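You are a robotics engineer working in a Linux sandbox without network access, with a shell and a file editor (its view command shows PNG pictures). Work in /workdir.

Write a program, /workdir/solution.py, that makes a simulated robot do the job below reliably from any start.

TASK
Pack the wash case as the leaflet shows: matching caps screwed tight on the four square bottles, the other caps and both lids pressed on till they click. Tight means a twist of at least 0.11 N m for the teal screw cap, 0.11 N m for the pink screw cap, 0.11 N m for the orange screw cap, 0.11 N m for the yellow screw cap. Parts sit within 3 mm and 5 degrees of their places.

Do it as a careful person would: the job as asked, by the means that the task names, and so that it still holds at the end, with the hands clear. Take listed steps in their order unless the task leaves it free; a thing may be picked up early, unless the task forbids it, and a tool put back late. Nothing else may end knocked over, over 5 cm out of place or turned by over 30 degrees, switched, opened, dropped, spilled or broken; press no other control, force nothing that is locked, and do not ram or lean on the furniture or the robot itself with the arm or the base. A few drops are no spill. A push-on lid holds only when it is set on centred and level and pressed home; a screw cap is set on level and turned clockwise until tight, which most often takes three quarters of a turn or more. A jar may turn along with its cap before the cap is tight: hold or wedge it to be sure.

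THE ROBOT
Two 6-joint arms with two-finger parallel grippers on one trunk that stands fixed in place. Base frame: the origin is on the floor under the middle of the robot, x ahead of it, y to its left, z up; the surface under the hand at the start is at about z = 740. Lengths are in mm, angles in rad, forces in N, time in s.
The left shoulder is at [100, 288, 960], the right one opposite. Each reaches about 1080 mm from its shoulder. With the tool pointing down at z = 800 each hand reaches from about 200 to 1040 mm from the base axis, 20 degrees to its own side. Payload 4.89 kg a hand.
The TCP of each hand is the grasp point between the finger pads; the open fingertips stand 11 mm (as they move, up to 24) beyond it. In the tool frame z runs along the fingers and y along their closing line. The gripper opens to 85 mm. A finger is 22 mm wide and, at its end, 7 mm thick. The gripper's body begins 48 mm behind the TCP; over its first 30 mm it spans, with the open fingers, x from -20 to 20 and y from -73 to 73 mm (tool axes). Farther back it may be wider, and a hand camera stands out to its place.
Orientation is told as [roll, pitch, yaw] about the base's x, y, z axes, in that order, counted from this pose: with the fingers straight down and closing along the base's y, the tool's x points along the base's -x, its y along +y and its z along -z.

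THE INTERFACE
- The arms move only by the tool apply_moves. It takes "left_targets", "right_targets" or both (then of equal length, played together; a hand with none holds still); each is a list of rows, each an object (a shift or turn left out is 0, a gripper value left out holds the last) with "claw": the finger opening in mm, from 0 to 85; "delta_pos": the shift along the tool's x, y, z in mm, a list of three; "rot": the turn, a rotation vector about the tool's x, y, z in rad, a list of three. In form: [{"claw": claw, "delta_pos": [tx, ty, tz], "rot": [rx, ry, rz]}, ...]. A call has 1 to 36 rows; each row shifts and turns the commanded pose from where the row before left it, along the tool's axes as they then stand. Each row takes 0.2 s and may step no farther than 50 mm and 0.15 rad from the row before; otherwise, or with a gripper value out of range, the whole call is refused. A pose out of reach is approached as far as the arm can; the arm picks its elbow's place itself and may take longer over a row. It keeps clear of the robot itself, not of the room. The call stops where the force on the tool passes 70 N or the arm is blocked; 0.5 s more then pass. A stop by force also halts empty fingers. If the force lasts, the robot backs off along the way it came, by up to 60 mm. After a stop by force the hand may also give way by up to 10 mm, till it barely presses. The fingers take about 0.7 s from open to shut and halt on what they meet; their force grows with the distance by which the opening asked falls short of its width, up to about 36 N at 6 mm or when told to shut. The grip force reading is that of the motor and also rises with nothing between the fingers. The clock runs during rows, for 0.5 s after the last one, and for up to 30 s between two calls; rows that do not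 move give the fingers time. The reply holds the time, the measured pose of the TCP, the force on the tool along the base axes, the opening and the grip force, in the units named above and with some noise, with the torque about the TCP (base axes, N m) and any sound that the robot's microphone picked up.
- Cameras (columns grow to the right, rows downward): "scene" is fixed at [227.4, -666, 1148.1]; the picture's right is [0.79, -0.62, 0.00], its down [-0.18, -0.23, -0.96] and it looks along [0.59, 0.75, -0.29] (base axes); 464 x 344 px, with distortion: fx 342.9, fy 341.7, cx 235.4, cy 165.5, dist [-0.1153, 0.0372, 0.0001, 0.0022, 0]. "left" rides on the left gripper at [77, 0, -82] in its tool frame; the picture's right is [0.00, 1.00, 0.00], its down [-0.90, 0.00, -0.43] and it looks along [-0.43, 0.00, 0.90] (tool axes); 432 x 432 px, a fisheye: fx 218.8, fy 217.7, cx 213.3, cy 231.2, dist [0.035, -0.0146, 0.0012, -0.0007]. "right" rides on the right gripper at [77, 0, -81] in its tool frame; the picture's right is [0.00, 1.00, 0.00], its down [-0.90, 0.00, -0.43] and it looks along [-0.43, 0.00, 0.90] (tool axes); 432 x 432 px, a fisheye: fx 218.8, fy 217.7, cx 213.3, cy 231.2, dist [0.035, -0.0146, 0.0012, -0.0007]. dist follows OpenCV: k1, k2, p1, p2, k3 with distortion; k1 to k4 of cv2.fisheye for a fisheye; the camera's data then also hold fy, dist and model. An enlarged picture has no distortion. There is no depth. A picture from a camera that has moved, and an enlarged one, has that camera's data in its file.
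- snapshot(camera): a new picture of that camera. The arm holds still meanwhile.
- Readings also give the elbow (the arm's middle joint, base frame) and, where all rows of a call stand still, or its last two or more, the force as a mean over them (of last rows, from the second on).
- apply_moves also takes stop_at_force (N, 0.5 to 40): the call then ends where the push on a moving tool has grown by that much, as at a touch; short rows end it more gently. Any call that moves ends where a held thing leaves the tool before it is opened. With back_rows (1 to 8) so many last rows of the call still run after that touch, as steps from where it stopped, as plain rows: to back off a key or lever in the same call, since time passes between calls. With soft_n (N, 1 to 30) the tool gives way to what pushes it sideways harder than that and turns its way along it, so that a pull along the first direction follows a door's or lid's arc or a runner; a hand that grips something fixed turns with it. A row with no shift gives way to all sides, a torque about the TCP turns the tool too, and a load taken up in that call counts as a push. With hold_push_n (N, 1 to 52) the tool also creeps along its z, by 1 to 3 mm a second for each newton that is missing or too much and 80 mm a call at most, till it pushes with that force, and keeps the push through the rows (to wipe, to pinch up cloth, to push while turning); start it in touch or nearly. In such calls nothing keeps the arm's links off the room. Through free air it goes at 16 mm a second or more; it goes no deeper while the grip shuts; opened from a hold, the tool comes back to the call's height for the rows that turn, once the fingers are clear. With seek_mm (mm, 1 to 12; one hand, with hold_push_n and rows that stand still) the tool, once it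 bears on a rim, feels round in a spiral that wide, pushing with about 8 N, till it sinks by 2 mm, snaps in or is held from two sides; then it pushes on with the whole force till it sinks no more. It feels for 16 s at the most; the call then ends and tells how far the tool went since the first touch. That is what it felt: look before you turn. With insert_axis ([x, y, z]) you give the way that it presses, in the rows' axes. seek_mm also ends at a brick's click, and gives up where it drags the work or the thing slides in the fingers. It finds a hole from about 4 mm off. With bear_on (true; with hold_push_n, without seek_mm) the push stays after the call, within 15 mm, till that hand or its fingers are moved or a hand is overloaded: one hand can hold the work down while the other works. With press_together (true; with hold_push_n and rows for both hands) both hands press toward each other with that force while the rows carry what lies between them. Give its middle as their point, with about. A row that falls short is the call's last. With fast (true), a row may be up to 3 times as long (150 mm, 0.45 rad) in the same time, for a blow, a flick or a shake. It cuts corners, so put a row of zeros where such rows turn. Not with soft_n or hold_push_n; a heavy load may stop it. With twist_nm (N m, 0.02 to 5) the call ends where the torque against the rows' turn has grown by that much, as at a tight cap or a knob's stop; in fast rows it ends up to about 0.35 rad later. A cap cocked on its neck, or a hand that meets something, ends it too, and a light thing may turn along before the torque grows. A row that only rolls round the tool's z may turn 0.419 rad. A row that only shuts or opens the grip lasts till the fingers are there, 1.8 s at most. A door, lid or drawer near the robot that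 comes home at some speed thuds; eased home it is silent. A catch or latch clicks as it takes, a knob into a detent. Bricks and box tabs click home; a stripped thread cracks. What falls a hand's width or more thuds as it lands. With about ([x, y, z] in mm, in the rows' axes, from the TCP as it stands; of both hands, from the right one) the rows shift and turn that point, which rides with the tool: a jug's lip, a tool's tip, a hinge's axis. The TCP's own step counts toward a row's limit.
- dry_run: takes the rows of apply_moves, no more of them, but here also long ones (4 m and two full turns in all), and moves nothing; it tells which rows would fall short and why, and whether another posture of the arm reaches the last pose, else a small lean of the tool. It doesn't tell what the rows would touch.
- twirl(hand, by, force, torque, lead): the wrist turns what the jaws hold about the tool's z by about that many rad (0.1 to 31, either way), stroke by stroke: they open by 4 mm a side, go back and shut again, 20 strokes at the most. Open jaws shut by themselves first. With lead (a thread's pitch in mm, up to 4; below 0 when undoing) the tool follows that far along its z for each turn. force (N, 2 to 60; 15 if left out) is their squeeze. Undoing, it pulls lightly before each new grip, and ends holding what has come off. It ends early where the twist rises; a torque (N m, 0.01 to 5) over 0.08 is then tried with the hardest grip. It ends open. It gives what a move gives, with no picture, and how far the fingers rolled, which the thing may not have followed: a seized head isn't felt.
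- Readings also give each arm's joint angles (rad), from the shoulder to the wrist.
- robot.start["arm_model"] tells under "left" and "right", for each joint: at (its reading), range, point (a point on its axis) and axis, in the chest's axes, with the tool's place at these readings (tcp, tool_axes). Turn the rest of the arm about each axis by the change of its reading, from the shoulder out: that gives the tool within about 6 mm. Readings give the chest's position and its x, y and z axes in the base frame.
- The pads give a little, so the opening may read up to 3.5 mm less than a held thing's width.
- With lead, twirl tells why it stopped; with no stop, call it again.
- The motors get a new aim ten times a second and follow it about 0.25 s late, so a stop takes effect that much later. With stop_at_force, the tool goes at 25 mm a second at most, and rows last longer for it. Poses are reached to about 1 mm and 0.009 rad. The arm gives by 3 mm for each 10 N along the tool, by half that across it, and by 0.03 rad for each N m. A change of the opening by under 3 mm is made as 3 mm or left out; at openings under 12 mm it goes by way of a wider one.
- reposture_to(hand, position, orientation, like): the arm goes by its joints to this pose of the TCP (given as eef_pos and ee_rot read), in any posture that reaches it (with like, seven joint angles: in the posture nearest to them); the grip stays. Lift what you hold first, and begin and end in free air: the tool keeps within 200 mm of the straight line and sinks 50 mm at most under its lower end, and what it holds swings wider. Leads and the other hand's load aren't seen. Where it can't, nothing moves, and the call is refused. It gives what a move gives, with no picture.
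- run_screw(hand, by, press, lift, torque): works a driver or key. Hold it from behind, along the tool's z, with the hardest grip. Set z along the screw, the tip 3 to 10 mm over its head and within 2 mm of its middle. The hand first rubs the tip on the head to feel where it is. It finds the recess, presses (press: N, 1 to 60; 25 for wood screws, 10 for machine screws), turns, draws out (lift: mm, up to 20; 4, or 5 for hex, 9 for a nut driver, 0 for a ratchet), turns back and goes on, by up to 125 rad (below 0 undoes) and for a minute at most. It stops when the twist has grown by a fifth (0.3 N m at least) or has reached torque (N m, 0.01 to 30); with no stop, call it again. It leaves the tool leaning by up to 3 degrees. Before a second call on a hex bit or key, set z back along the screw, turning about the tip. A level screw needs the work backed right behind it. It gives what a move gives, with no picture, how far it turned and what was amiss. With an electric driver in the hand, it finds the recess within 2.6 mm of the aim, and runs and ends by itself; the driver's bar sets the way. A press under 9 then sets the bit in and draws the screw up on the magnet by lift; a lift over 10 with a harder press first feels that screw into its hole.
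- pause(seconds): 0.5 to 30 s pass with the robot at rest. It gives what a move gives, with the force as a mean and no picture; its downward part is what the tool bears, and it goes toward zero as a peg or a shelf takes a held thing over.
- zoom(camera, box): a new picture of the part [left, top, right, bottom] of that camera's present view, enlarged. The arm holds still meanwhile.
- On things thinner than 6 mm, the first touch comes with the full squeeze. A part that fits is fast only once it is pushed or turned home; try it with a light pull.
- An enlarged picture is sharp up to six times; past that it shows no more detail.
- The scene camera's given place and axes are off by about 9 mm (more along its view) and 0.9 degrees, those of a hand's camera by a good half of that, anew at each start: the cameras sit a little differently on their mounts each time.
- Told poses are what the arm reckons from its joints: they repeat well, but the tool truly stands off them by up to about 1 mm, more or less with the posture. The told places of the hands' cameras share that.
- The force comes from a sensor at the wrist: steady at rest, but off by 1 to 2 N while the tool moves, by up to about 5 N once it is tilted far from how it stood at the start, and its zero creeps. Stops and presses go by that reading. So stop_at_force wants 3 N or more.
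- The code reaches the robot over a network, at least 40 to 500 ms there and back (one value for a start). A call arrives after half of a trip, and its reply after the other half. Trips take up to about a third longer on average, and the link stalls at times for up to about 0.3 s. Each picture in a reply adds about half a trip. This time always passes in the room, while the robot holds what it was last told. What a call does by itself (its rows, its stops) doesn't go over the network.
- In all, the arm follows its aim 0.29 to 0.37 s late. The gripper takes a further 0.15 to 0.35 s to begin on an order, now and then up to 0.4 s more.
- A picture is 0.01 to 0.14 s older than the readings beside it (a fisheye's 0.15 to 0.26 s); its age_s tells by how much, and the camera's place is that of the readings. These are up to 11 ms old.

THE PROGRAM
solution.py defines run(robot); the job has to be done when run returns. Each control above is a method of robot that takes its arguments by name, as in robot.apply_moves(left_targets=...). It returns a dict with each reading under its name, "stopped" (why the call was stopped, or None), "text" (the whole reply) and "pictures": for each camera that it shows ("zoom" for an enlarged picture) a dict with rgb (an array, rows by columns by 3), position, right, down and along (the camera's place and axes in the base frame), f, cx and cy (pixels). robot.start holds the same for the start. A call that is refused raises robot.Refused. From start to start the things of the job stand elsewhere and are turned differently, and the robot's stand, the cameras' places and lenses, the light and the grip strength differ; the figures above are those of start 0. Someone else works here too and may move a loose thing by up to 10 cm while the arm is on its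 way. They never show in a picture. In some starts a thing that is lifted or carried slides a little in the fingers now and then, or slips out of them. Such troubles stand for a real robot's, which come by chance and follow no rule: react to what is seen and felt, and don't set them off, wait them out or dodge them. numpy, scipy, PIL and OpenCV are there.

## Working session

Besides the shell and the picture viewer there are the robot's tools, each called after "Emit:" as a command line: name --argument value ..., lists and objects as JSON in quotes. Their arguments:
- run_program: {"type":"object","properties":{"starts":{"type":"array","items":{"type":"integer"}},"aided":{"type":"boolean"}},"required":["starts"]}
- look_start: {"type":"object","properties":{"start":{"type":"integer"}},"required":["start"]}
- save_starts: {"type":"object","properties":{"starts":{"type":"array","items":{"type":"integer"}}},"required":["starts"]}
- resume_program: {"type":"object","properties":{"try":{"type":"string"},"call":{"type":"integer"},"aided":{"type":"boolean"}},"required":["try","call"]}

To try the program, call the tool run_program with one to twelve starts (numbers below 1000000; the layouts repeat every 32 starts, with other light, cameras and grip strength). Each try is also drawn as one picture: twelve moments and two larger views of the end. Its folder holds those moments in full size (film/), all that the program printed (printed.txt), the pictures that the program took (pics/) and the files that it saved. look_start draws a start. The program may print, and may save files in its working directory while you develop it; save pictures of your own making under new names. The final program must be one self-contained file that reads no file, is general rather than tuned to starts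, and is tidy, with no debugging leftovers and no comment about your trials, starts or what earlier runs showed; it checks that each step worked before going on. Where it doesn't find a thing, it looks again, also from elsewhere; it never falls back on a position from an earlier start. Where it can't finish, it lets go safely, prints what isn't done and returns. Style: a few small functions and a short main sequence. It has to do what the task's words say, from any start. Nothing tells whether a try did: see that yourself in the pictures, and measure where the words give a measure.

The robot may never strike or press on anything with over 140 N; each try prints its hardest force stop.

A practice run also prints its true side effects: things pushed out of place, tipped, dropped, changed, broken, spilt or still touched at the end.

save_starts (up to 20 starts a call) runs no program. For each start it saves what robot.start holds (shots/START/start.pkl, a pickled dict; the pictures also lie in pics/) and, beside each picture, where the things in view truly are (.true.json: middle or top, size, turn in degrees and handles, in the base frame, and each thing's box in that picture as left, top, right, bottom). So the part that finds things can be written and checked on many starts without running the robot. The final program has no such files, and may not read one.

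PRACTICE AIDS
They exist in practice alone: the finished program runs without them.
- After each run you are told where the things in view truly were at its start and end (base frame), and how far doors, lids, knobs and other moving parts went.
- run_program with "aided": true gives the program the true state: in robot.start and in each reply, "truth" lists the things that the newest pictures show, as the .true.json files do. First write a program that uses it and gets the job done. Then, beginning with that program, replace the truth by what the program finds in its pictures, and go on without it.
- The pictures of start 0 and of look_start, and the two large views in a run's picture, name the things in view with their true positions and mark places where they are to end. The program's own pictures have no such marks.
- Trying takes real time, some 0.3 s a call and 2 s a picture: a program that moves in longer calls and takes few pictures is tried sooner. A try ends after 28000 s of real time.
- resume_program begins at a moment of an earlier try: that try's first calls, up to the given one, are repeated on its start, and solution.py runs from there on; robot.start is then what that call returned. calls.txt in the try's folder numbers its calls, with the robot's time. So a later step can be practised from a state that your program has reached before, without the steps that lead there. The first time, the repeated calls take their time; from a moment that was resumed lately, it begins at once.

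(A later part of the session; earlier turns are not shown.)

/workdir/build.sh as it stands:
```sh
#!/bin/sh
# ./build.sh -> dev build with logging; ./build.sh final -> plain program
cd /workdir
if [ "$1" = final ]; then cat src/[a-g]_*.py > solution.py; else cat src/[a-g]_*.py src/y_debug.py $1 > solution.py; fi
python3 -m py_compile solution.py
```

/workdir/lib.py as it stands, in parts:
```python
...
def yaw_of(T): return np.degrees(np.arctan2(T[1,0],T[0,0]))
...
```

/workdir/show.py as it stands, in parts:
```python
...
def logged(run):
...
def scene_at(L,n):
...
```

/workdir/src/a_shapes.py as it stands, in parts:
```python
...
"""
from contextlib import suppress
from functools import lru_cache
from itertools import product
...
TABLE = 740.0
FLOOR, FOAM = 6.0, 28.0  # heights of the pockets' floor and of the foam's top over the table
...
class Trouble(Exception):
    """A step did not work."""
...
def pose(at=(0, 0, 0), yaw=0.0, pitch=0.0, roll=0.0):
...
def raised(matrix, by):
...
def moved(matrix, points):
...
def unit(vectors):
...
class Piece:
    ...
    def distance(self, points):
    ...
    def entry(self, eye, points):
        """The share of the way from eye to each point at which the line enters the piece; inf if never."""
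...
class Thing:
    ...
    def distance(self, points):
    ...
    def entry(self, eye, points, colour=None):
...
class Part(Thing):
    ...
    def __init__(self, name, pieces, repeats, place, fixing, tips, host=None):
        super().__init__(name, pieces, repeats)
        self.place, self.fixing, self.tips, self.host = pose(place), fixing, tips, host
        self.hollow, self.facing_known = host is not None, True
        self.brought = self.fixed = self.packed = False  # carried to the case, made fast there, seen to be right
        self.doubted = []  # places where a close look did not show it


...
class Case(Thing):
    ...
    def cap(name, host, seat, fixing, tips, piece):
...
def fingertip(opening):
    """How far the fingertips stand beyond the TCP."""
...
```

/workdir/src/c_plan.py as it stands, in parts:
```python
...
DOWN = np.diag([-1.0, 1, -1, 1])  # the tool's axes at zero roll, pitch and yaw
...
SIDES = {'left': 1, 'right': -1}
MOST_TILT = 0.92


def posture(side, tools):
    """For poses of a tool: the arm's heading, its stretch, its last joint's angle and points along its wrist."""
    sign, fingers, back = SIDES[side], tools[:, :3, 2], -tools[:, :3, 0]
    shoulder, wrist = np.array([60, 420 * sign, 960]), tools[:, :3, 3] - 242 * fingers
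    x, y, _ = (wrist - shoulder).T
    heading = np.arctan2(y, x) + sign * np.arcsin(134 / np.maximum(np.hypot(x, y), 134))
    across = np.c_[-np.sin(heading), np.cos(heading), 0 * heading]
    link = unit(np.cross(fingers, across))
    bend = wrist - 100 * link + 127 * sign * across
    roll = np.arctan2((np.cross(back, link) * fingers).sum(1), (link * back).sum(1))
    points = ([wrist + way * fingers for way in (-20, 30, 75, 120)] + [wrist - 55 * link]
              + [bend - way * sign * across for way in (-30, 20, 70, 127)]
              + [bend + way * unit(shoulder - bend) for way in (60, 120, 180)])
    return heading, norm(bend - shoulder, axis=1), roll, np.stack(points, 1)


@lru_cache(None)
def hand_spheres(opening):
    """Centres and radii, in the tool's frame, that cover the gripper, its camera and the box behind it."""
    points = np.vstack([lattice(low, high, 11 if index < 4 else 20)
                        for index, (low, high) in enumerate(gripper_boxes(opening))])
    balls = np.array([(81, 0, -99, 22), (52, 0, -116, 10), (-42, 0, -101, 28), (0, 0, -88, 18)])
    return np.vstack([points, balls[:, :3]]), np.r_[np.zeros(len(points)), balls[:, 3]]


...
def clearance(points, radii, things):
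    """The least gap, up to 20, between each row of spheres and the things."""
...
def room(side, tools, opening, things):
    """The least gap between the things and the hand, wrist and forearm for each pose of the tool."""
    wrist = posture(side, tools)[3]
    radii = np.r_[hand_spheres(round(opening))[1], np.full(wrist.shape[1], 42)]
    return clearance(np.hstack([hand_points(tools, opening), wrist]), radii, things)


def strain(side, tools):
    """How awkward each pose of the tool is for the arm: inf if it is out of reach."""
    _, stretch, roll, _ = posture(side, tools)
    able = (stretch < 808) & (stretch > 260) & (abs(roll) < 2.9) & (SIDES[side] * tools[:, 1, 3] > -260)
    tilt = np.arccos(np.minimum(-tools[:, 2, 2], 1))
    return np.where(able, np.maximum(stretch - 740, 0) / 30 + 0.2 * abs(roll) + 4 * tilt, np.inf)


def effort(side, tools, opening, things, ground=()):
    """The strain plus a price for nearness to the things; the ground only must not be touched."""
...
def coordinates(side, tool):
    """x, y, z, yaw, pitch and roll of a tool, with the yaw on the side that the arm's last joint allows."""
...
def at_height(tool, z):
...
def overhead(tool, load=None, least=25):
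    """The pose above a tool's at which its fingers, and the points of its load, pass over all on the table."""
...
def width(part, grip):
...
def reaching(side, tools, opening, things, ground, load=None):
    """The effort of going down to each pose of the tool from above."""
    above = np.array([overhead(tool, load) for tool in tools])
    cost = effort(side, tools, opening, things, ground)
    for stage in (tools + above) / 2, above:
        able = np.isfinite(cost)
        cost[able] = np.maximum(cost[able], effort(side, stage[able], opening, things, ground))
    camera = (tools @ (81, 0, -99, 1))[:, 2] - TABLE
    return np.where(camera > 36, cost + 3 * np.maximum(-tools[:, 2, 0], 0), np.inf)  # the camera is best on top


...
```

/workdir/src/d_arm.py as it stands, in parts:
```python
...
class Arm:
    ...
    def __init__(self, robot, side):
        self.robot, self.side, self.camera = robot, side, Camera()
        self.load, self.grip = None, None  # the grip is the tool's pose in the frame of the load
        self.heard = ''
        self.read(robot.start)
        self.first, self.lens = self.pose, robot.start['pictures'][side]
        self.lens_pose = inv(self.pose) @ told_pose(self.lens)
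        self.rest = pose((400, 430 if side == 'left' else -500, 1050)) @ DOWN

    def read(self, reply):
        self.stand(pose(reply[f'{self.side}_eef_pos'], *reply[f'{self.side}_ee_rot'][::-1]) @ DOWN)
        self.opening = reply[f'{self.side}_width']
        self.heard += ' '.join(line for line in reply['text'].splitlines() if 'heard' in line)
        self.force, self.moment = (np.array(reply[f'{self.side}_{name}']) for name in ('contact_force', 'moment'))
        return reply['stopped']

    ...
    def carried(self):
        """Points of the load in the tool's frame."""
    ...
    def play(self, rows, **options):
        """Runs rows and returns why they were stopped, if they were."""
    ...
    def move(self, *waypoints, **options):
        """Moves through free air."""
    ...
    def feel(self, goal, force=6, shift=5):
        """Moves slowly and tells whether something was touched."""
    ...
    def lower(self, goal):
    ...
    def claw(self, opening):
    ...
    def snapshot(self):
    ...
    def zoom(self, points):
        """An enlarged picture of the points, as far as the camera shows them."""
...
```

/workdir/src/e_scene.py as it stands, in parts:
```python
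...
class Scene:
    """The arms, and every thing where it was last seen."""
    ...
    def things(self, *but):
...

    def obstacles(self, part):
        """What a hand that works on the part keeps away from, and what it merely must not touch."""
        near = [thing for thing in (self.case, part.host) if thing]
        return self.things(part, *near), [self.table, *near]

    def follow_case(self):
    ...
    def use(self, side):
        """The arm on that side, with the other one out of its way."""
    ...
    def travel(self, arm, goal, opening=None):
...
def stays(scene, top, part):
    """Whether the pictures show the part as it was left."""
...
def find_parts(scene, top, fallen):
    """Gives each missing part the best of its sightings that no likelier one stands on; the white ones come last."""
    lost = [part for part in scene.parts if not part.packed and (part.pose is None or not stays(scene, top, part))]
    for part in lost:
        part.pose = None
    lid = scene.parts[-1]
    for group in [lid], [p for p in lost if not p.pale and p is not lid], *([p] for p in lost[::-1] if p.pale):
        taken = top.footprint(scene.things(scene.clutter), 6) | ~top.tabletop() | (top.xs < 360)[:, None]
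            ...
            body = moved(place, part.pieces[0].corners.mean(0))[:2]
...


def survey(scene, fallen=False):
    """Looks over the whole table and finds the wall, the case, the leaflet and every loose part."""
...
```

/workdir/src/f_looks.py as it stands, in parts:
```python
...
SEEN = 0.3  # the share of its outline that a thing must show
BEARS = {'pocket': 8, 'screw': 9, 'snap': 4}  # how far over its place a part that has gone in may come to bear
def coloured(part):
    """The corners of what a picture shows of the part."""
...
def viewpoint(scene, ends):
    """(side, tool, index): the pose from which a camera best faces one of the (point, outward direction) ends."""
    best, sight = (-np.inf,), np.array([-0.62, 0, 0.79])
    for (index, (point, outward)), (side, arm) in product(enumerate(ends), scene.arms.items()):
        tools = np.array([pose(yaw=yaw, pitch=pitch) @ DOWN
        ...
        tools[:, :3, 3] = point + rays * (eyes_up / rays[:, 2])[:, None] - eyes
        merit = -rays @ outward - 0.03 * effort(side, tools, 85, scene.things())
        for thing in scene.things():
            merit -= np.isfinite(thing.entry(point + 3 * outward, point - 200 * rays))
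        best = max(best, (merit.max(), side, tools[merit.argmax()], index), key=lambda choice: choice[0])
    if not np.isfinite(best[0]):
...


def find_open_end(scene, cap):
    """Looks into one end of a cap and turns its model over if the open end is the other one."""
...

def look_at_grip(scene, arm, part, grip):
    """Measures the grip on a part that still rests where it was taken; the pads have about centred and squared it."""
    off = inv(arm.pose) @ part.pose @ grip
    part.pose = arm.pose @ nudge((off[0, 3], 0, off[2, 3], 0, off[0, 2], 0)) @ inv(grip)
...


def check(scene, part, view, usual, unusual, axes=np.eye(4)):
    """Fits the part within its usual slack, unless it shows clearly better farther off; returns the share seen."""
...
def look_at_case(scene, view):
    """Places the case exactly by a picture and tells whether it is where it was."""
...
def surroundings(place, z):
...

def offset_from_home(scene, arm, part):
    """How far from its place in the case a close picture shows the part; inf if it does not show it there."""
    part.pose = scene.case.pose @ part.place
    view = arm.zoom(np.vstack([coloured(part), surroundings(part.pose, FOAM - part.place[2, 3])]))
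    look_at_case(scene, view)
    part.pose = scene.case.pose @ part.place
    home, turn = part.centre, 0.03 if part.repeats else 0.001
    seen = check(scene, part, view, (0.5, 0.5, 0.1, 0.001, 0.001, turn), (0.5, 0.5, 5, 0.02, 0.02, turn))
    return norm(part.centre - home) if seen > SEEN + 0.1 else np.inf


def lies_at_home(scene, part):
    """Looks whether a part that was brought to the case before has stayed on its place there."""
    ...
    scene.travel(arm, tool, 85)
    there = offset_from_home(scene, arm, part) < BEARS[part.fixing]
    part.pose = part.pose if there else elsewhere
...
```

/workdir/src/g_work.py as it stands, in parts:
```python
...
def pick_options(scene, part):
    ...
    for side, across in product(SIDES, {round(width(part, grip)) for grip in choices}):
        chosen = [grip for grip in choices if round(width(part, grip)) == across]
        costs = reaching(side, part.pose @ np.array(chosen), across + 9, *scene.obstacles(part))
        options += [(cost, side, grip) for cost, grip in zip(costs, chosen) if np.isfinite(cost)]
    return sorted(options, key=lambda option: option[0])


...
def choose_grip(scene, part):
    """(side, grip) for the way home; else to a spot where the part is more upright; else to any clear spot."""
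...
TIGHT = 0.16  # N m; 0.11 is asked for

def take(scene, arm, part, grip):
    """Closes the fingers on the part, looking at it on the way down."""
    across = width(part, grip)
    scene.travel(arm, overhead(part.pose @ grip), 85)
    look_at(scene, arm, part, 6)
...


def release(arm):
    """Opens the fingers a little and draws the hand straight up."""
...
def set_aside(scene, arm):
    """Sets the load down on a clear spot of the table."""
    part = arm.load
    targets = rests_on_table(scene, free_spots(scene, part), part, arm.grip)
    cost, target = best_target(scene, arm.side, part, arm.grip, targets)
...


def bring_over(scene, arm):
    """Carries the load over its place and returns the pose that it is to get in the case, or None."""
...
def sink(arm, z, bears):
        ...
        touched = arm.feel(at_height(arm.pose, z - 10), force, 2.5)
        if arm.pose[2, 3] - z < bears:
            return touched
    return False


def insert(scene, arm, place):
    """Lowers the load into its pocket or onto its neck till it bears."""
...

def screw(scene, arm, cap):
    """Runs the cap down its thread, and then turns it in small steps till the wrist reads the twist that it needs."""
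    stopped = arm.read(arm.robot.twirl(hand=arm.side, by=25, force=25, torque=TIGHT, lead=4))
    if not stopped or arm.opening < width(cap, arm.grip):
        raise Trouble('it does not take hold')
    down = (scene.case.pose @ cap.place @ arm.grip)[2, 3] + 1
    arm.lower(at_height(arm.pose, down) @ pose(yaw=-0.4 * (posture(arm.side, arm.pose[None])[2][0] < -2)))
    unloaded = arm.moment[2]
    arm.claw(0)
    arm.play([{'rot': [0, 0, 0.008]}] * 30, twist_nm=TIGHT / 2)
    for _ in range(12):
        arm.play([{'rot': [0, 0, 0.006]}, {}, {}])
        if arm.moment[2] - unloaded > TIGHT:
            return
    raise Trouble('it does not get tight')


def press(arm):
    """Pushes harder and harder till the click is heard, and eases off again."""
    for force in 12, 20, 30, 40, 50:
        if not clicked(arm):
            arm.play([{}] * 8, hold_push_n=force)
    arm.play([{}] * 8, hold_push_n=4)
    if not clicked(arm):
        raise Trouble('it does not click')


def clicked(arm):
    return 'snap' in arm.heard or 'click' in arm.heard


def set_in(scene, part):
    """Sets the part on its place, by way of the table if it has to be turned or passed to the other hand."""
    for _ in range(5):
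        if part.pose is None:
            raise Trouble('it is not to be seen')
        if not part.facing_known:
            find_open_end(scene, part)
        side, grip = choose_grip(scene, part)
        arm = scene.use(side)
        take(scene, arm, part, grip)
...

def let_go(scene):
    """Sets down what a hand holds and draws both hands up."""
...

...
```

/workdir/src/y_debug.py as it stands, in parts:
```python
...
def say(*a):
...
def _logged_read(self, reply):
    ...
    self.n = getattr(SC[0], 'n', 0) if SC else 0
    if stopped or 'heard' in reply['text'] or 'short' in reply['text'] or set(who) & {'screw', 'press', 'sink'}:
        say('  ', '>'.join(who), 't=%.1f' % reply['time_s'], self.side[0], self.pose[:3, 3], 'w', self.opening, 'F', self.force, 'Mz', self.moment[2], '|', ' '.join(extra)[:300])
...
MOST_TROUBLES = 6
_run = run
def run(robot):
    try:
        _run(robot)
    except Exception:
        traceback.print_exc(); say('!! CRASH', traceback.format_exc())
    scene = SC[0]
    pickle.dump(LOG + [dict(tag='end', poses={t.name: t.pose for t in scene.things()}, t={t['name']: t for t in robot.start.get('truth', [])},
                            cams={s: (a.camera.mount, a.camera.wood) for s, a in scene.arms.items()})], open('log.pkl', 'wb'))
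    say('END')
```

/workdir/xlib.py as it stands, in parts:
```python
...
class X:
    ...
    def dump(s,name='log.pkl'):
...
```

```bash
cd /workdir && python3 - <<'E'
import re
def sub(f, a, b):
    s = open(f).read(); assert s.count(a) == 1, (f, a, s.count(a)); open(f, 'w').write(s.replace(a, b))

sub('src/a_shapes.py', """        self.brought = self.fixed = self.packed = False  # carried to the case, made fast there, seen to be right
""", """        self.brought = self.packed = False  # it has been carried toward the case; it is fast in its place
""")

sub('src/c_plan.py', """def strain(side, tools):""", '''def hindrance(tools, point, things):
    """How much the things stand in the camera's line of sight to the point, for each pose of the tool."""
    sights = np.linspace(point, (tools @ CAMERA)[:, :3], 16, axis=1)[:, 2:]
    return np.clip(15 - clearance(sights, 0, things), 0, 30) / 5


def strain(side, tools):''')
sub('src/c_plan.py', "MOST_TILT = 0.92\n", "CAMERA = (81, 0, -99, 1)  # the middle of a hand's camera in the tool's frame\nMOST_TILT = 0.92\n")
sub('src/c_plan.py', "[(81, 0, -99, 22), (52", "[(*CAMERA[:3], 22), (52")
sub('src/c_plan.py', "camera = (tools @ (81, 0, -99, 1))[:, 2] - TABLE", "camera = (tools @ CAMERA)[:, 2] - TABLE")

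sub('src/f_looks.py', """        merit = -rays @ outward - 0.03 * effort(side, tools, 85, scene.things())
        for thing in scene.things():
            merit -= np.isfinite(thing.entry(point + 3 * outward, point - 200 * rays))
""", """        merit = -rays @ outward - 0.03 * effort(side, tools, 85, things) - 0.2 * hindrance(tools, point, things)
""")
sub('src/f_looks.py', "    best, sight = (-np.inf,), np.array([-0.62, 0, 0.79])\n", "    best, sight, things = (-np.inf,), np.array([-0.62, 0, 0.79]), scene.things()\n")
sub('src/f_looks.py', '''def offset_from_home(scene, arm, part):
    """How far from its place in the case a close picture shows the part; inf if it does not show it there."""
    part.pose = scene.case.pose @ part.place
    view = arm.zoom(np.vstack([coloured(part), surroundings(part.pose, FOAM - part.place[2, 3])]))
    look_at_case(scene, view)
    part.pose = scene.case.pose @ part.place
    home, turn = part.centre, 0.03 if part.repeats else 0.001
    seen = check(scene, part, view, (0.5, 0.5, 0.1, 0.001, 0.001, turn), (0.5, 0.5, 5, 0.02, 0.02, turn))
    return norm(part.centre - home) if seen > SEEN + 0.1 else np.inf
''', '''def offset_from_home(scene, arm, part, least):
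    """How far from its place in the case the part is; inf if less than that share of its outline shows there."""
    part.pose = scene.case.pose @ part.place
    look_at_case(scene, arm.zoom(surroundings(part.pose, FOAM - part.place[2, 3])))
    part.pose = scene.case.pose @ part.place
    home, turn, view = part.centre, 0.03 if part.repeats else 0.001, arm.zoom(coloured(part))
    seen = check(scene, part, view, (0.5, 0.5, 0.1, 0.001, 0.001, turn), (0.5, 0.5, 5, 0.02, 0.02, turn))
    return norm(part.centre - home) if seen > least else np.inf
''')
sub('src/f_looks.py', "offset_from_home(scene, arm, part) < BEARS", "offset_from_home(scene, arm, part, 1.5 * SEEN) < BEARS")

sub('src/g_work.py', """        chosen = [grip for grip in choices if round(width(part, grip)) == across]
        costs = reaching(side, part.pose @ np.array(chosen), across + 9, *scene.obstacles(part))
""", """        chosen = [grip for grip in choices if round(width(part, grip)) == across]
        tools, (things, ground) = part.pose @ np.array(chosen), scene.obstacles(part)
        costs = reaching(side, tools, across + 9, things, ground)
        costs += hindrance(np.array([overhead(tool) for tool in tools]), part.centre, things)
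""")
sub('src/g_work.py', '''def take(scene, arm, part, grip):
    """Closes the fingers on the part, looking at it on the way down."""
    across = width(part, grip)
''', '''def take(scene, part):
    """Closes the fingers of the best placed arm on the part, looking at it on the way down; returns that arm."""
    side, grip = choose_grip(scene, part)
    arm, across = scene.use(side), width(part, grip)
''')
sub('src/g_work.py', """    look_at_grip(scene, arm, part, grip)
""", """    look_at_grip(scene, arm, part, grip)
    return arm
""")
s = open('src/g_work.py').read()
a, b = s.index('def screw(scene'), s.index('def let_go(')
s = s[:a] + '''def screw(scene, arm, cap):
    """Runs the cap down its thread, and then turns it in small steps till the wrist reads the twist that it needs."""
    stopped = arm.read(arm.robot.twirl(hand=arm.side, by=25, force=25, torque=TIGHT, lead=4))
    if not stopped or arm.opening < width(cap, arm.grip):
        raise Trouble('it does not take hold')
    down = (scene.case.pose @ cap.place @ arm.grip)[2, 3] + 1
    back = min(posture(arm.side, arm.pose[None])[2][0] + 2, 0)  # room for the last joint to turn on
    arm.lower(at_height(arm.pose, down) @ pose(yaw=back))
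    unloaded = arm.moment[2]
    arm.claw(0)
    arm.play([{'rot': [0, 0, 0.008]}] * 30, twist_nm=TIGHT / 2)
    for step in np.geomspace(0.005, 0.05, 30):
        arm.play([{'rot': [0, 0, step]}, {}, {}])
        if arm.moment[2] - unloaded > TIGHT:
            return
    raise Trouble('it does not get tight')


def push(arm):
    """Presses harder and harder, unless the hand slides down, and eases off; tells whether a click was heard."""
    floor = arm.pose[2, 3] - 4
    for _ in range(20):
        if arm.clicked or arm.force[2] > 45 or arm.pose[2, 3] < floor:
            break
        arm.play([{'delta_pos': (-2 * arm.pose[2, :3]).tolist()}, {}, {}])
    arm.play([{}] * 8, hold_push_n=4)
    return arm.clicked


def press(scene, arm, part):
    """Presses a cap or lid home: in the grip, and where that is too weak with the shut fingertips on its top."""
    part.packed = push(arm)
    release(arm)
    if not part.packed:
        top = moved(scene.case.pose @ part.place, (0, 0, part.height + fingertip(0)))
        tool = pose(top, coordinates(arm.side, arm.pose)[3]) @ DOWN
        arm.move(overhead(tool), opening=0)
        arm.lower(raised(tool, 12))
        part.packed = arm.feel(raised(tool, -5), shift=2.5) and push(arm)
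        arm.move(overhead(arm.pose))
    if not part.packed:
        raise Trouble('it does not click')


def set_in(scene, part):
    """Sets the part on its place, by way of the table if it has to be turned or passed to the other hand."""
    for _ in range(5):
        if part.pose is None:
            raise Trouble('it is not to be seen')
        if not part.facing_known:
            find_open_end(scene, part)
        arm = take(scene, part)
        arm.load, part.brought = part, True
        arm.move(raised(arm.pose, 10), overhead(arm.pose, arm.carried()))
        place = bring_over(scene, arm)
        if place is not None:
            insert(scene, arm, place)
            arm.load = None
            return arm
        set_aside(scene, arm)
    raise Trouble('no grip on it will do')


def pack(scene, part):
    """Sets the part on its place and makes it fast; a screw cap that is on its neck already stays there."""
    there = part.brought and lies_at_home(scene, part)
    arm = take(scene, part) if there and part.fixing == 'screw' else set_in(scene, part)
    if part.fixing == 'snap':
        press(scene, arm, part)
    else:
        if part.fixing == 'screw':
            screw(scene, arm, part)
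        release(arm)
        if offset_from_home(scene, arm, part, SEEN / 2) > 3:
            raise Trouble('it does not sit in its place')
        part.packed = True
    scene.follow_case()


''' + s[b:]
a = s.index('def run(robot)')
s = s[:a] + '''def run(robot):
    scene = Scene(robot)
    for troubles in range(MOST_TROUBLES):
        try:
            let_go(scene)
            survey(scene, fallen=troubles > 0)
            for part in scene.unpacked():
                pack(scene, part)
            break
        except (Trouble, robot.Refused) as trouble:
            print(f'{(scene.unpacked() or scene.parts[-1:])[0].name}: {trouble}')
    with suppress(Trouble, robot.Refused):
        let_go(scene)
        for arm in scene.arms.values():
            scene.travel(arm, arm.first, 85)
    left = [part.name for part in scene.unpacked()]
    print('Not done: ' + ', '.join(left) if left else 'The wash case is packed.')
'''
s = s.replace("""    part = arm.load
    below = [thing""", """    part, arm.clicked = arm.load, False
    below = [thing""")
open('src/g_work.py', 'w').write(s)

sub('src/d_arm.py', "        self.heard = ''\n", "        self.clicked = False\n")
sub('src/d_arm.py', "        self.heard += ' '.join(line for line in reply['text'].splitlines() if 'heard' in line)\n",
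    "        self.clicked |= bool(re.search('heard.*(snap|click)', reply['text']))\n")
sub('src/a_shapes.py', "from contextlib import suppress\n", "import re\nfrom contextlib import suppress\n")
sub('src/e_scene.py', "    def obstacles(self, part):", "    def unpacked(self):\n        return [part for part in self.parts if not part.packed]\n\n    def obstacles(self, part):")
sub('src/e_scene.py', "[part for part in scene.parts if not part.packed and (part.pose is None or not stays(scene, top, part))]", "[part for part in scene.unpacked() if part.pose is None or not stays(scene, top, part)]")
sub('src/y_debug.py', "{'screw', 'press', 'sink'}", "{'screw', 'press', 'push', 'sink'}")
E
grep -h "heard" runs/01[678]_*/log.txt | sed 's/.*heard/heard/' | sort | uniq -c; ./build.sh
```

```text
     45 heard: snap
      2 heard: snap hardest press of base, trunk or arm so far: 82 N stops so far: 1
      1 heard: snap hardest press of base, trunk or arm so far: 82 N stops so far: 1 stopped in row 4 (left hand): the force on the tool changed by as much as was asked; the commanded pose now lies on the row's line, as far along as the tool got
      1 heard: snap hardest press of base, trunk or arm so far: 82 N stops so far: 1 stopped in row 6 (left hand): the force on the tool changed by as much as was asked; the commanded pose now lies on the row's line, as far along as the tool got
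      3 heard: snap stopped in row 3 (left hand): the force on the tool changed by as much as was asked; the commanded pose now lies on the row's line, as far along as the tool got
      2 heard: snap stopped in row 4 (left hand): the force on the tool changed by as much as was asked; the commanded pose now lies on the row's line, as far along as the tool got
      1 heard: snap stopped in row 6 (left hand): the force on the tool changed by as much as was asked; the commanded pose now lies on the row's line, as far along as the tool got
      1 heard: thud stopped in row 8 (left hand): the held thing left the tool; the commanded pose is now the measured one
```

```bash
cd /workdir && grep -l "82 N" runs/01[678]_*/log.txt; grep -h -m1 -B6 "82 N" runs/01[678]_*/log.txt | cut -c1-330; python3 - <<'E'
def sub(f, a, b):
    s = open(f).read(); assert s.count(a) == 1, (f, a, s.count(a)); open(f, 'w').write(s.replace(a, b))
sub('src/g_work.py', "        if arm.pose[2, 3] - z < bears:\n", "        if arm.clicked or arm.pose[2, 3] - z < bears:\n")
E
cat > e9.py <<'E'
import os
START = int(os.getcwd().split('start')[-1]) if 'start' in os.getcwd() else 0
say('cwd', os.getcwd())
_push = push
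def push(arm):
    if arm.opening > 10 and not arm.clicked and FORCE_TIPS:
        say('   (grip press skipped)'); arm.play([{}] * 8, hold_push_n=4); return arm.clicked
    return _push(arm)
_run2 = run
def run(robot):
    global FORCE_TIPS
    FORCE_TIPS = int(robot.start['pictures']['scene']['rgb'].astype(int).sum()) % 2 == 0
    say('FORCE_TIPS', FORCE_TIPS)
    _run2(robot)
E
./build.sh e9.py; python3 t14.py 2>&1 | tail -5
```

```text
runs/018_start112/log.txt
1305    FIT look_at green tube cap #167 q=0.93 d [3.   0.75 0.01] deg [ 0.    0.   -0.27] at [729.2 149.8 751. ]
1310    FIT look_at green tube cap #168 q=0.94 d [ 0.34 -0.17  0.02] deg [ 0.   0.  -0.2] at [729.5 149.6 751. ]
1315    FIT look_at_grip green tube cap #169 q=0.92 d [-0.6   0.38  0.01] deg [0. 0. 0.] at [729.5 150.3 751. ]
1318  - set_aside
1326    FIT look_in_hand green tube cap #170 q=0.93 d [ 0.  0. -0.] deg [-0.    0.01  0.  ] at [750.3 139.6 883.9]
1326    FIT look_in_hand green tube cap #170 q=1.00 d [ 0.51  0.09 -0.79] deg [ 0.    1.74 -0.  ] at [749.4 139.6 884.1]
1339    set_aside>feel t=1310.9 r [736.8 142.1 795.9] w 22.1 F [-1.5 -1.9 -3.3] Mz 0.15 | the right forearm leant on something, up to 82 N hardest press of base, trunk or arm so far: 82 N stops so far: 1 stopped in row 10 (right hand): the arm was blocked (forearm on something outside); the commanded pose is now the measured one
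Traceback (most recent call last):
  File "/workdir/t14.py", line 5, in <module>
    for s in range(int(sys.argv[1]),int(sys.argv[2])):
                       ~~~~~~~~^^^
IndexError: list index out of range
```

```bash
cd /workdir && awk '/== pack green tube/{f=1} f{print} /== pack white/{exit}' runs/018_start112/log.txt | cut -c1-250 | head -30; grep -n "131[0-9]\.\|130[0-9]\." runs/018_start112/calls.txt; grep -c "leant\|blocked" runs/01[678]_*/log.txt | grep -v ":0"; python3 - <<'E'
from show import *
V,cams,L=logged('018_start112')
for n in (169,170,171):
    e=L[n]; T=np.eye(4); T[:3,3],T[:3,:3]=e['pose']; print(n,e['hand'],coordinates(e['hand'],T))
print({k:(v[:3,3].round(),round(yaw_of(v))) for k,v in L[170]['things'].items()})
E
```

```text
1270 == pack green tube cap
1270  - find_open_end green tube cap
1272    FIT look_at green tube cap #162 q=0.83 d [ 1.2  -0.95  0.  ] deg [-0.   -0.   -0.69] at [871.7  67.5 751. ]
1272    hollow 0.0 1.51
1272  - choose_grip green tube cap
1273    grip left [15.52  0.   24.15] fingers [-1. -0. -0.] yaw [-0.52  0.    0.  ]
1275    FIT look_at green tube cap #163 q=0.97 d [-0.25 -0.16 -0.01] deg [ 0.    0.   -0.12] at [871.5  67.4 751. ]
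1280    FIT look_at green tube cap #164 q=0.99 d [-0.1   0.1   0.02] deg [-0.   -0.    0.29] at [871.4  67.5 751. ]
1283    FIT look_at_grip green tube cap #165 q=0.92 d [-0.22  0.08  0.01] deg [-0.   -0.   -0.05] at [871.2  67.7 751. ]
1286  - set_aside
1289    FIT look_in_hand green tube cap #166 q=0.92 d [-0.  0. -0.] deg [ 0. -0. -0.] at [725.8 149.  870.8]
1289    FIT look_in_hand green tube cap #166 q=0.92 d [ 0.29 -0.01 -0.77] deg [ 0.    0.91 -0.01] at [725.6 149.2 871.6]
1298    set_aside>feel t=1270.0 l [726.6 148.9 766.5] w 22.1 F [ 0.4 -1.1  0.5] Mz 0.0 | stopped in row 8 (left hand): the force on the tool changed by as much as was asked; the commanded pose now lies on the row's line, as far along as the tool got
1300  - choose_grip green tube cap
1300    grip right [16.12 -0.02 39.12] fingers [-0.71  0.   -0.71] yaw [-1.05  0.79 -0.  ]
1305    FIT look_at green tube cap #167 q=0.93 d [3.   0.75 0.01] deg [ 0.    0.   -0.27] at [729.2 149.8 751. ]
1310    FIT look_at green tube cap #168 q=0.94 d [ 0.34 -0.17  0.02] deg [ 0.   0.  -0.2] at [729.5 149.6 751. ]
1315    FIT look_at_grip green tube cap #169 q=0.92 d [-0.6   0.38  0.01] deg [0. 0. 0.] at [729.5 150.3 751. ]
1318  - set_aside
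1326    FIT look_in_hand green tube cap #170 q=0.93 d [ 0.  0. -0.] deg [-0.    0.01  0.  ] at [750.3 139.6 883.9]
1326    FIT look_in_hand green tube cap #170 q=1.00 d [ 0.51  0.09 -0.79] deg [ 0.    1.74 -0.  ] at [749.4 139.6 884.1]
1339    set_aside>feel t=1310.9 r [736.8 142.1 795.9] w 22.1 F [-1.5 -1.9 -3.3] Mz 0.15 | the right forearm leant on something, up to 82 N hardest press of base, trunk or arm so far: 82 N stops so far: 1 stopped in row 10 (right hand): the arm was bl
1344  - choose_grip green tube cap
1344    grip left [ 0.    0.   38.68] fingers [ 0.  0. -1.] yaw [-0.26  0.    0.  ]
1350    FIT look_at green tube cap #171 q=0.98 d [5.09 3.18 0.01] deg [ 0.01 -0.01  0.  ] at [755.1 143.2 764.2]
1354    FIT look_at green tube cap #172 q=1.00 d [-0.24  0.14  0.03] deg [ 0.01 -0.   -0.  ] at [754.9 143.3 764.2]
1359    FIT look_at_grip green tube cap #173 q=0.96 d [0.14 0.15 0.  ] deg [-0.01  0.    0.  ] at [755.1 143.5 764.2]
1367    FIT look_in_hand green tube cap #174 q=1.00 d [ 0. -0.  0.] deg [ 0. -0. -0.] at [590.5 -14.2 883.8]
1367    FIT look_in_hand green tube cap #174 q=1.00 d [-0.04 -0.    0.21] deg [ 0.   -0.31  0.  ] at [590.5 -14.2 883.6]
1367    FIT look_at_case wash case #174 q=0.85 d [ 0.17  0.2  -0.01] deg [-0.   -0.    0.01] at [590.9  20.2 754. ]
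527:527 1302.1 s apply_moves
528:528 1302.3 s zoom
529:529 1308.3 s apply_moves
530:530 1310.9 s apply_moves
531:531 1312.3 s apply_moves
532:532 1314.0 s apply_moves
533:533 1315.7 s apply_moves
runs/018_start112/log.txt:1
169 right [735.268 137.448 767.819  -1.053   0.788   0.006]
170 right [733.478 138.45  897.86   -0.002  -0.784  -0.003]
171 left [749.4   139.795 883.868  -0.259   0.002   0.003]
{'wash case': (array([591.,  20., 740.]), -18), 'leaflet': (array([932., -12., 740.]), 0), 'wall': (array([  0., 584., 740.]), 0), "another job's things": (array([   0., -376.,  740.]), 0), 'shampoo bottle': (array([517.,  75., 746.]), -18), 'conditioner bottle': (array([572.,  58., 746.]), -18), 'shower gel bottle': (array([628.,  40., 746.]), -18), 'lotion bottle': (array([683.,  22., 746.]), -18), 'teal screw cap': (array([517.,  75., 806.]), -18), 'pink screw cap': (array([572.,  58., 806.]), -18), 'orange screw cap': (array([628.,  40., 806.]), -18), 'yellow screw cap': (array([683.,  22., 806.]), -18), 'toothbrush': (array([590., -14., 746.]), -18), 'cream pot': (array([541.,   3., 746.]), -18), 'spray bottle': (array([488.,  20., 746.]), -18), 'soap case': (array([673., -40., 746.]), -18), 'lip balm': (array([630., -27., 746.]), -18), 'green tube cap': (array([750., 140., 860.]), 180), 'white pot lid': (array([877., 141., 740.]), 0), 'purple spray cap': (array([804., -16., 740.]), 0), 'clear lid': (array([ 661., -291.,  740.]), 124)}
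```

```bash
cd /workdir && cp solution.py /tmp/sol_dev.py && cat > solution.py <<'E'
import numpy as np, pickle
def run(robot):
    print(robot.start['text'])
    r = robot.snapshot(camera='scene')
    r2 = robot.zoom(camera='scene', box=[100, 70, 330, 300])
    pickle.dump(dict(start={k: v for k, v in robot.start.items()}, a=r, b=r2), open('x.pkl', 'wb'))
E
python3 - <<'E'
from show import *
V,cams,L=logged('018_start112')
sc,T=scene_at(L,170)
tool=pose((736.8,142.1,795.9),0,-0.784)@DOWN
h,s,r,p=posture('right',tool[None]); print(h,s,r); 
for q in p[0]: print(q.round(), min((round(float(t.distance(q)),1),t.name) for t in sc.things(T['green tube cap'])))
E
```

```text
[0.66] [668.007] [-0.502]
[552. 142. 981.] (155.0, 'toothbrush')
[587. 142. 946.] (122.2, 'pink screw cap')
[619. 142. 914.] (96.0, 'conditioner bottle')
[651. 142. 882.] (99.3, 'shower gel bottle')
[532. 116. 933.] (109.4, 'pink screw cap')
[600. -30. 905.] (69.3, 'toothbrush')
[569.   9. 905.] (69.3, 'toothbrush')
[539.  49. 905.] (75.9, 'toothbrush')
[504.  94. 905.] (81.6, 'teal screw cap')
[535. -44. 910.] (74.2, 'toothbrush')
[488. -81. 915.] (94.6, 'spray bottle')
[ 441. -118.  920.] (134.7, 'spray bottle')
```

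Emit:
resume_program --try "018_start112" --call 530

```text
start 112: the program ran to its end; ended at 1312 s after 2 calls; force stops 0; side effects: tk brush is still touched; tk brush cap is still touched; picture: runs/021_start112/film.png
truly, at the start (base frame, mm): wash case middle [592.0, 20.0, 754.0], turned -18.0 degrees; shampoo bottle middle [635.0, 431.0, 776.0], turned -47.0 degrees; conditioner bottle middle [702.0, 320.0, 776.0], turned 53.0 degrees; shower gel bottle middle [471.0, 208.0, 776.0], turned 92.0 degrees; lotion bottle middle [740.0, 427.0, 776.0], turned -161.0 degrees; spray bottle middle [538.0, 158.0, 777.0], turned -94.0 degrees; cream pot middle [670.0, 170.0, 762.0], turned 5.0 degrees; travel toothbrush middle [743.0, 375.0, 785.0], turned -110.0 degrees; lip balm middle [684.0, 228.0, 771.0], turned 39.0 degrees; soap case middle [804.0, 394.0, 769.0], turned 35.0 degrees; teal screw cap middle [696.0, -116.0, 749.0], turned 66.0 degrees; pink screw cap middle [994.0, 288.0, 749.0], turned 57.0 degrees; orange screw cap middle [895.0, -6.0, 749.0], turned 129.0 degrees; yellow screw cap middle [833.0, -99.0, 749.0], turned -145.0 degrees; purple spray cap middle [804.0, -16.0, 753.0], turned -97.0 degrees; white pot lid middle [879.0, 140.0, 747.0], turned 164.0 degrees
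truly, at the end (base frame, mm): wash case middle [592.0, 20.0, 754.0], turned -18.0 degrees; shampoo bottle middle [519.0, 75.0, 782.0], turned -21.0 degrees; conditioner bottle middle [574.0, 57.0, 782.0], turned -21.0 degrees; shower gel bottle middle [629.0, 39.0, 782.0], turned 69.0 degrees; lotion bottle middle [684.0, 21.0, 782.0], turned -111.0 degrees; spray bottle middle [489.0, 20.0, 783.0], turned -112.0 degrees; cream pot middle [541.0, 2.0, 768.0], turned -88.0 degrees; travel toothbrush middle [592.0, -13.0, 791.0], turned 142.0 degrees; lip balm middle [630.0, -27.0, 777.0], turned 6.0 degrees; soap case middle [674.0, -40.0, 775.0], turned 162.0 degrees; teal screw cap middle [519.0, 75.0, 815.0], turned 0.0 degrees; pink screw cap middle [574.0, 57.0, 815.0], turned -139.0 degrees; orange screw cap middle [629.0, 39.0, 815.0], turned -69.0 degrees; yellow screw cap middle [684.0, 21.0, 815.0], turned -148.0 degrees; purple spray cap middle [804.0, -16.0, 753.0], turned -97.0 degrees; white pot lid middle [879.0, 140.0, 747.0], turned 164.0 degrees
time_s: 1310.9
left_eef_pos: [399.1, 429.1, 1050.5]
left_ee_rot: [0.002, -0.002, -0.003]
left_contact_force: [-0.4, -1.4, 0.4]
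left_moment: [0.2, -0.02, 0.0]
left_width: 84.8
left_grip_force: 0.0
left_joint angles: [-0.433, -0.428, 0.0, 2.138, 1.712, 1.573, -0.436]
left_elbow: [-96.8, 339.9, 1347.0]
right_eef_pos: [737.1, 142.4, 796.1]
right_ee_rot: [0.023, -0.799, -0.012]
right_contact_force: [-1.5, -1.9, -3.3]
right_moment: [0.19, -0.47, 0.15]
right_width: 22.1
right_grip_force: 24.0
right_joint angles: [0.658, 1.07, 0.0, 1.237, 2.997, 2.014, 0.499]
right_elbow: [350.9, -185.9, 1163.9]
right joints allow a turn about the tool's z of: [2.443, -3.491]
the right forearm leant on something, up to 82 N
chest position: [-0.4, -0.0, 959.9]
chest axes: [[1.0, 0.0, 0.0004], [0.0, 1.0, 0.0], [-0.0004, 0.0, 1.0]]
hardest press of base, trunk or arm so far: 82 N
stops so far: 1
stopped in row 10 (right hand): the arm was blocked (forearm on something outside); the commanded pose is now the measured one
```

```bash
cd /workdir && ls runs/021_start112 runs/021_start112/pics && cat kin0.py | head -40
```

```text
runs/021_start112:
calls.txt
film
film.png
pics
printed.txt
solution.py
x.pkl

runs/021_start112/pics:
585_scene.json
585_scene.png
586_zoom.json
586_zoom.png
from vis0 import *
R0=np.diag([-1.,1,-1])
def arm(side,p,R):
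    s=-1 if side=='left' else 1
    B=np.array([60,-420*s,960.]); W=p-242*R[:,2]; d=W-B
    phi=np.arctan2(d[1],d[0])-np.arcsin(s*134/np.hypot(d[0],d[1]))
    er=np.array([np.cos(phi),np.sin(phi),0]); et=np.array([-er[1],er[0],0])
    a=np.cross(R[:,2],et); a/=np.linalg.norm(a)
    V=W-100*a-s*127*et
    return phi,W,V,np.hypot((V-B)@er,V[2]-B[2])
if __name__=='__main__':
    for p,e in (([671.1, 425.5, 922.8],[-0.017, -0.899, -0.518]),([669.9, 412.8, 923.3],[-0.004, -0.901, -0.533]),([649.7, 458.7, 1071.8],[0,0,0])):
        print(arm('left',np.array(p),Rot.from_euler('xyz',e).as_matrix()@R0))
```

View /workdir/runs/021_start112/pics/586_zoom.png

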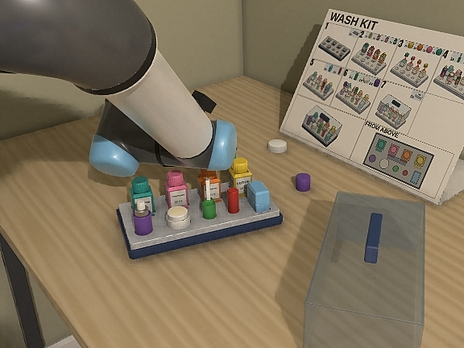

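View /workdir/runs/021_start112/pics/585_scene.png

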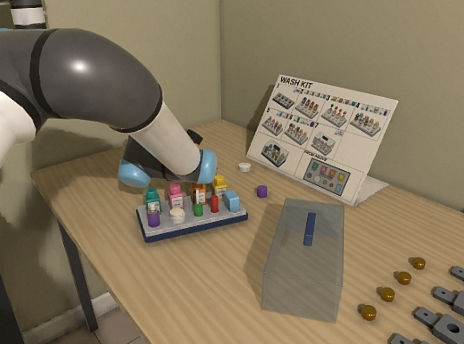

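```bash
cd /workdir && cat t14.py t15.py && cat fake.py | head -40
```

```text
# planner check on all layouts, from the truth
from lib import *
import sys
bad=0
for s in range(int(sys.argv[1]),int(sys.argv[2])):
    tr=truth(s); sc=FS(); sc.case.pose=tpose(tr['wash case']); sc.wall.pose[1,3]=max(576,max(t['centre'][1] for t in tr.values())+60); sc.leaflet.pose=pose((max(880,max(t['centre'][0] for t in tr.values())+30),100,TABLE))
    for p in sc.parts:
        n=NAMES.get(p.name,p.name)
        if n in tr: p.pose=tpose(tr[n])
    t0=time.time(); out=[]
    for p in sc.parts:
        if p.pose is None:
            sp=free_spots(sc,(setattr(p,'pose',pose((700,200 if p.hollow else -280,TABLE))),p)[1])
            p.pose=pose(sp[0],s)@resting(p,(1,0,0)) if p.hollow else pose((650,-290,TABLE),PI/2)
        txt=''
        try:
            for k in range(4):
                side,grip=choose_grip(sc,p); c,t=best_target(sc,side,p,grip,homes(sc,p,grip)); txt+='%s%d'%(side[0],round(np.degrees(np.arccos(min(1,-grip[2,2])))))
                if np.isfinite(c): txt+='/%.0f'%c; break
                c,p.pose=best_target(sc,side,p,grip,rests_on_table(sc,free_spots(sc,p),p,grip)); txt+='>'
            else: txt+='LOOP'
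        except Trouble as e: txt+='FAIL'
        out.append(txt); p.packed=True; sc.follow_case()
    print(s,'%.0fs'%(time.time()-t0),' '.join(out),flush=True)
from lib import *
import sys
def prep(s,upto):
    tr=truth(s); sc=FS(); sc.case.pose=tpose(tr['wash case']); sc.wall.pose[1,3]=max(576,max(t['centre'][1] for t in tr.values())+60); sc.leaflet.pose=pose((950,0,TABLE))
    for i,p in enumerate(sc.parts):
        n=NAMES.get(p.name,p.name)
        if n in tr: p.pose=tpose(tr[n])
        p.packed=i<upto
    sc.follow_case(); return sc,tr
def chain(sc,p):
    txt=''
    try:
        for k in range(4):
            side,grip=choose_grip(sc,p); c,t=best_target(sc,side,p,grip,homes(sc,p,grip)); txt+='%s%d'%(side[0],round(np.degrees(np.arccos(min(1,-(p.pose@grip)[2,2])))))
            if np.isfinite(c): return txt
            c,p.pose=best_target(sc,side,p,grip,rests_on_table(sc,free_spots(sc,p),p,grip)); txt+='>'
        return txt+'LOOP'
    except Trouble as e: return txt+'FAIL'
if __name__=='__main__':
  rng=np.random.default_rng(int(sys.argv[1]))
  for s in range(int(sys.argv[1]),32,4):
    sc,tr=prep(s,13); p=sc.parts[13]; out=[]; t0=time.time()
    for n in ('teal screw cap','pink screw cap','lotion bottle','lip balm','soap case'):
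        c=tr[n]['centre']; yaw=rng.uniform(-PI,PI); p.pose=pose((*c[:2],TABLE),yaw)@resting(p,(1,0,0))
        if sc.leaflet.distance(p.centre[None])[0]<20: continue
        t=chain(sc,p); out.append(t+(' %s'%[c[:2],round(np.degrees(yaw)),sc.wall.pose[1,3]] if 'FAIL' in t or 'LOOP' in t else ''))
    print(s,'%.0fs'%(time.time()-t0),' | '.join(out),flush=True)
# kinematic stand-in that hands back stored pictures, to catch plain bugs
import pickle,numpy as np
from scipy.spatial.transform import Rotation as Rot
D=np.diag([-1.,1,-1])
class Fake:
    class Refused(Exception): pass
    def __init__(s,log,start):
        s.start=pickle.load(open(f'/workdir/shots/{start%32}/start.pkl','rb')); s.L=[e for e in pickle.load(open(log,'rb')) if e.get('hand') in('left','right')]
        s.p={h:(np.array(s.start[h+'_eef_pos']),Rot.from_euler('xyz',s.start[h+'_ee_rot']).as_matrix()@D) for h in('left','right')}; s.w=dict(left=85,right=85); s.n=0
    def rep(s):
        r=dict(stopped=None,text=''); s.n+=1
        for h,(p,R) in s.p.items(): r.update({h+'_eef_pos':p,h+'_ee_rot':Rot.from_matrix(R@D).as_euler('xyz'),h+'_width':s.w[h],h+'_contact_force':[0,0,0],h+'_moment':[0,0,0]})
        return r
    def apply_moves(s,left_targets=None,right_targets=None,**k):
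        h='left' if left_targets else 'right'; rows=left_targets or right_targets; assert 1<=len(rows)<=36
        for r in rows:
            p,R=s.p[h]; d=np.array(r.get('delta_pos',[0,0,0])); w=np.array(r.get('rot',[0,0,0])); assert np.linalg.norm(d)<=50 and np.linalg.norm(w)<=.15,r
            s.p[h]=(p+R@d,R@Rot.from_rotvec(w).as_matrix()); s.w[h]=r.get('claw',s.w[h])
        return s.rep()
    def pic(s,h,fish):
        p,R=s.p[h]; return min([e for e in s.L if e['hand']==h and (e['pic'].get('model')=='fisheye')==fish],key=lambda e:np.linalg.norm(e['pose'][0]-p)+100*np.linalg.norm(e['pose'][1]-R))['pic']
    def snapshot(s,camera): return dict(stopped=None,pictures={camera:s.pic(camera,True)})
    def zoom(s,camera,box): return dict(stopped=None,pictures={'zoom':s.pic(camera,False)})
if __name__=='__main__':
    import sys,os; exec(open('/workdir/solution.py').read()); os.chdir('/tmp'); f=Fake('/workdir/runs/010_start36/log.pkl',36); run(f); print(f.n,'calls')
```

```bash
cd /workdir && nproc && (for a in 0 1 2 3; do python3 t15.py $a > /tmp/t15_old_$a.txt 2>&1 & done; wait) ; python3 - <<'E'
def sub(f, a, b):
    s = open(f).read(); assert s.count(a) == 1, (f, a, s.count(a)); open(f, 'w').write(s.replace(a, b))
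s = open('src/c_plan.py').read()
a, b = s.index('def posture('), s.index('@lru_cache(None)\ndef hand_spheres')
s = s[:a] + '''def posture(side, tools):
    """For poses of a tool: the arm's heading, its stretch, its last joint's angle and points in wrist and forearm."""
    sign, fingers, back = SIDES[side], tools[:, :3, 2], -tools[:, :3, 0]
    shoulder, wrist = np.array([60, 420 * sign, 960]), tools[:, :3, 3] - 242 * fingers
    x, y, _ = (wrist - shoulder).T
    heading = np.arctan2(y, x) + sign * np.arcsin(134 / np.maximum(np.hypot(x, y), 134))
    across = np.c_[-np.sin(heading), np.cos(heading), 0 * heading]
    link = unit(np.cross(fingers, across))
    bend = wrist - 100 * link + 127 * sign * across
    roll = np.arctan2((np.cross(back, link) * fingers).sum(1), (link * back).sum(1))
    stretch, inward = norm(bend - shoulder, axis=1), unit(shoulder - bend)
    rise = np.arccos(np.clip((392 ** 2 + stretch ** 2 - 425 ** 2) / (2 * 392 * stretch), -1, 1))[:, None]
    forearm = np.cos(rise) * inward + np.sin(rise) * np.cross(across, inward)
    points = ([wrist + way * fingers for way in (-20, 30, 75, 112)] + [wrist - way * link for way in (55, 125)]
              + [bend - 70 * sign * across]
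              + [bend + a * forearm + b * np.cross(across, forearm) + c * across
                 for a, b, c in product((-25, 35, 100, 170), (-25, 25), (-22, 22))])
    return heading, stretch, roll, np.stack(points, 1)


''' + s[b:]
s = s.replace("np.full(wrist.shape[1], 42)", "np.full(wrist.shape[1], 50)")
open('src/c_plan.py', 'w').write(s)
E
python3 - <<'E'
from show import *
V,cams,L=logged('018_start112')
sc,T=scene_at(L,170)
tool=pose((737.1,142.4,796.1),-0.012,-0.799,0.023)@DOWN
h,s,r,p=posture('right',tool[None]); p=p[0]; b=p[7:11].mean(0); f=unit(p[11:15].mean(0)-b); print('elbow',b+417*f, room('right',tool[None],30,sc.things(T['green tube cap'])))
E
(for a in 0 1 2 3; do python3 t15.py $a > /tmp/t15_new_$a.txt 2>&1 & done; wait); for k in old new; do echo $k; cat /tmp/t15_${k}_*.txt | grep -o "FAIL\|LOOP" | sort | uniq -c;  cat /tmp/t15_${k}_*.txt | grep -o ">" | wc -l; done; grep -h "FAIL\|LOOP" /tmp/t15_new_*
```

```text
2
elbow [ 352.52  -189.079 1164.265] [-20.193]
old
      2 FAIL
232
new
      4 FAIL
233
13 23s l45>r0 | l0>l45>l0 | l0>l45>l0 | l0>l45>l0 | FAIL [[693.0, 486.0], -86, np.float64(576.0)]
25 15s FAIL [[984.0, 221.0], 6, np.float64(576.0)] | l15>l45>l0 | l45>l0 | l45>l0 | l45>l0
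3 20s l45>l0 | FAIL [[754.0, 457.0], -95, np.float64(576.0)] | l45>l0 | l0>l45>l0 | r0>l45>r0
27 22s l45>l0 | l0>l45>l0 | l0>l45>l0 | l0>l45>l0 | FAIL [[883.0, 451.0], -105, np.float64(576.0)]
```

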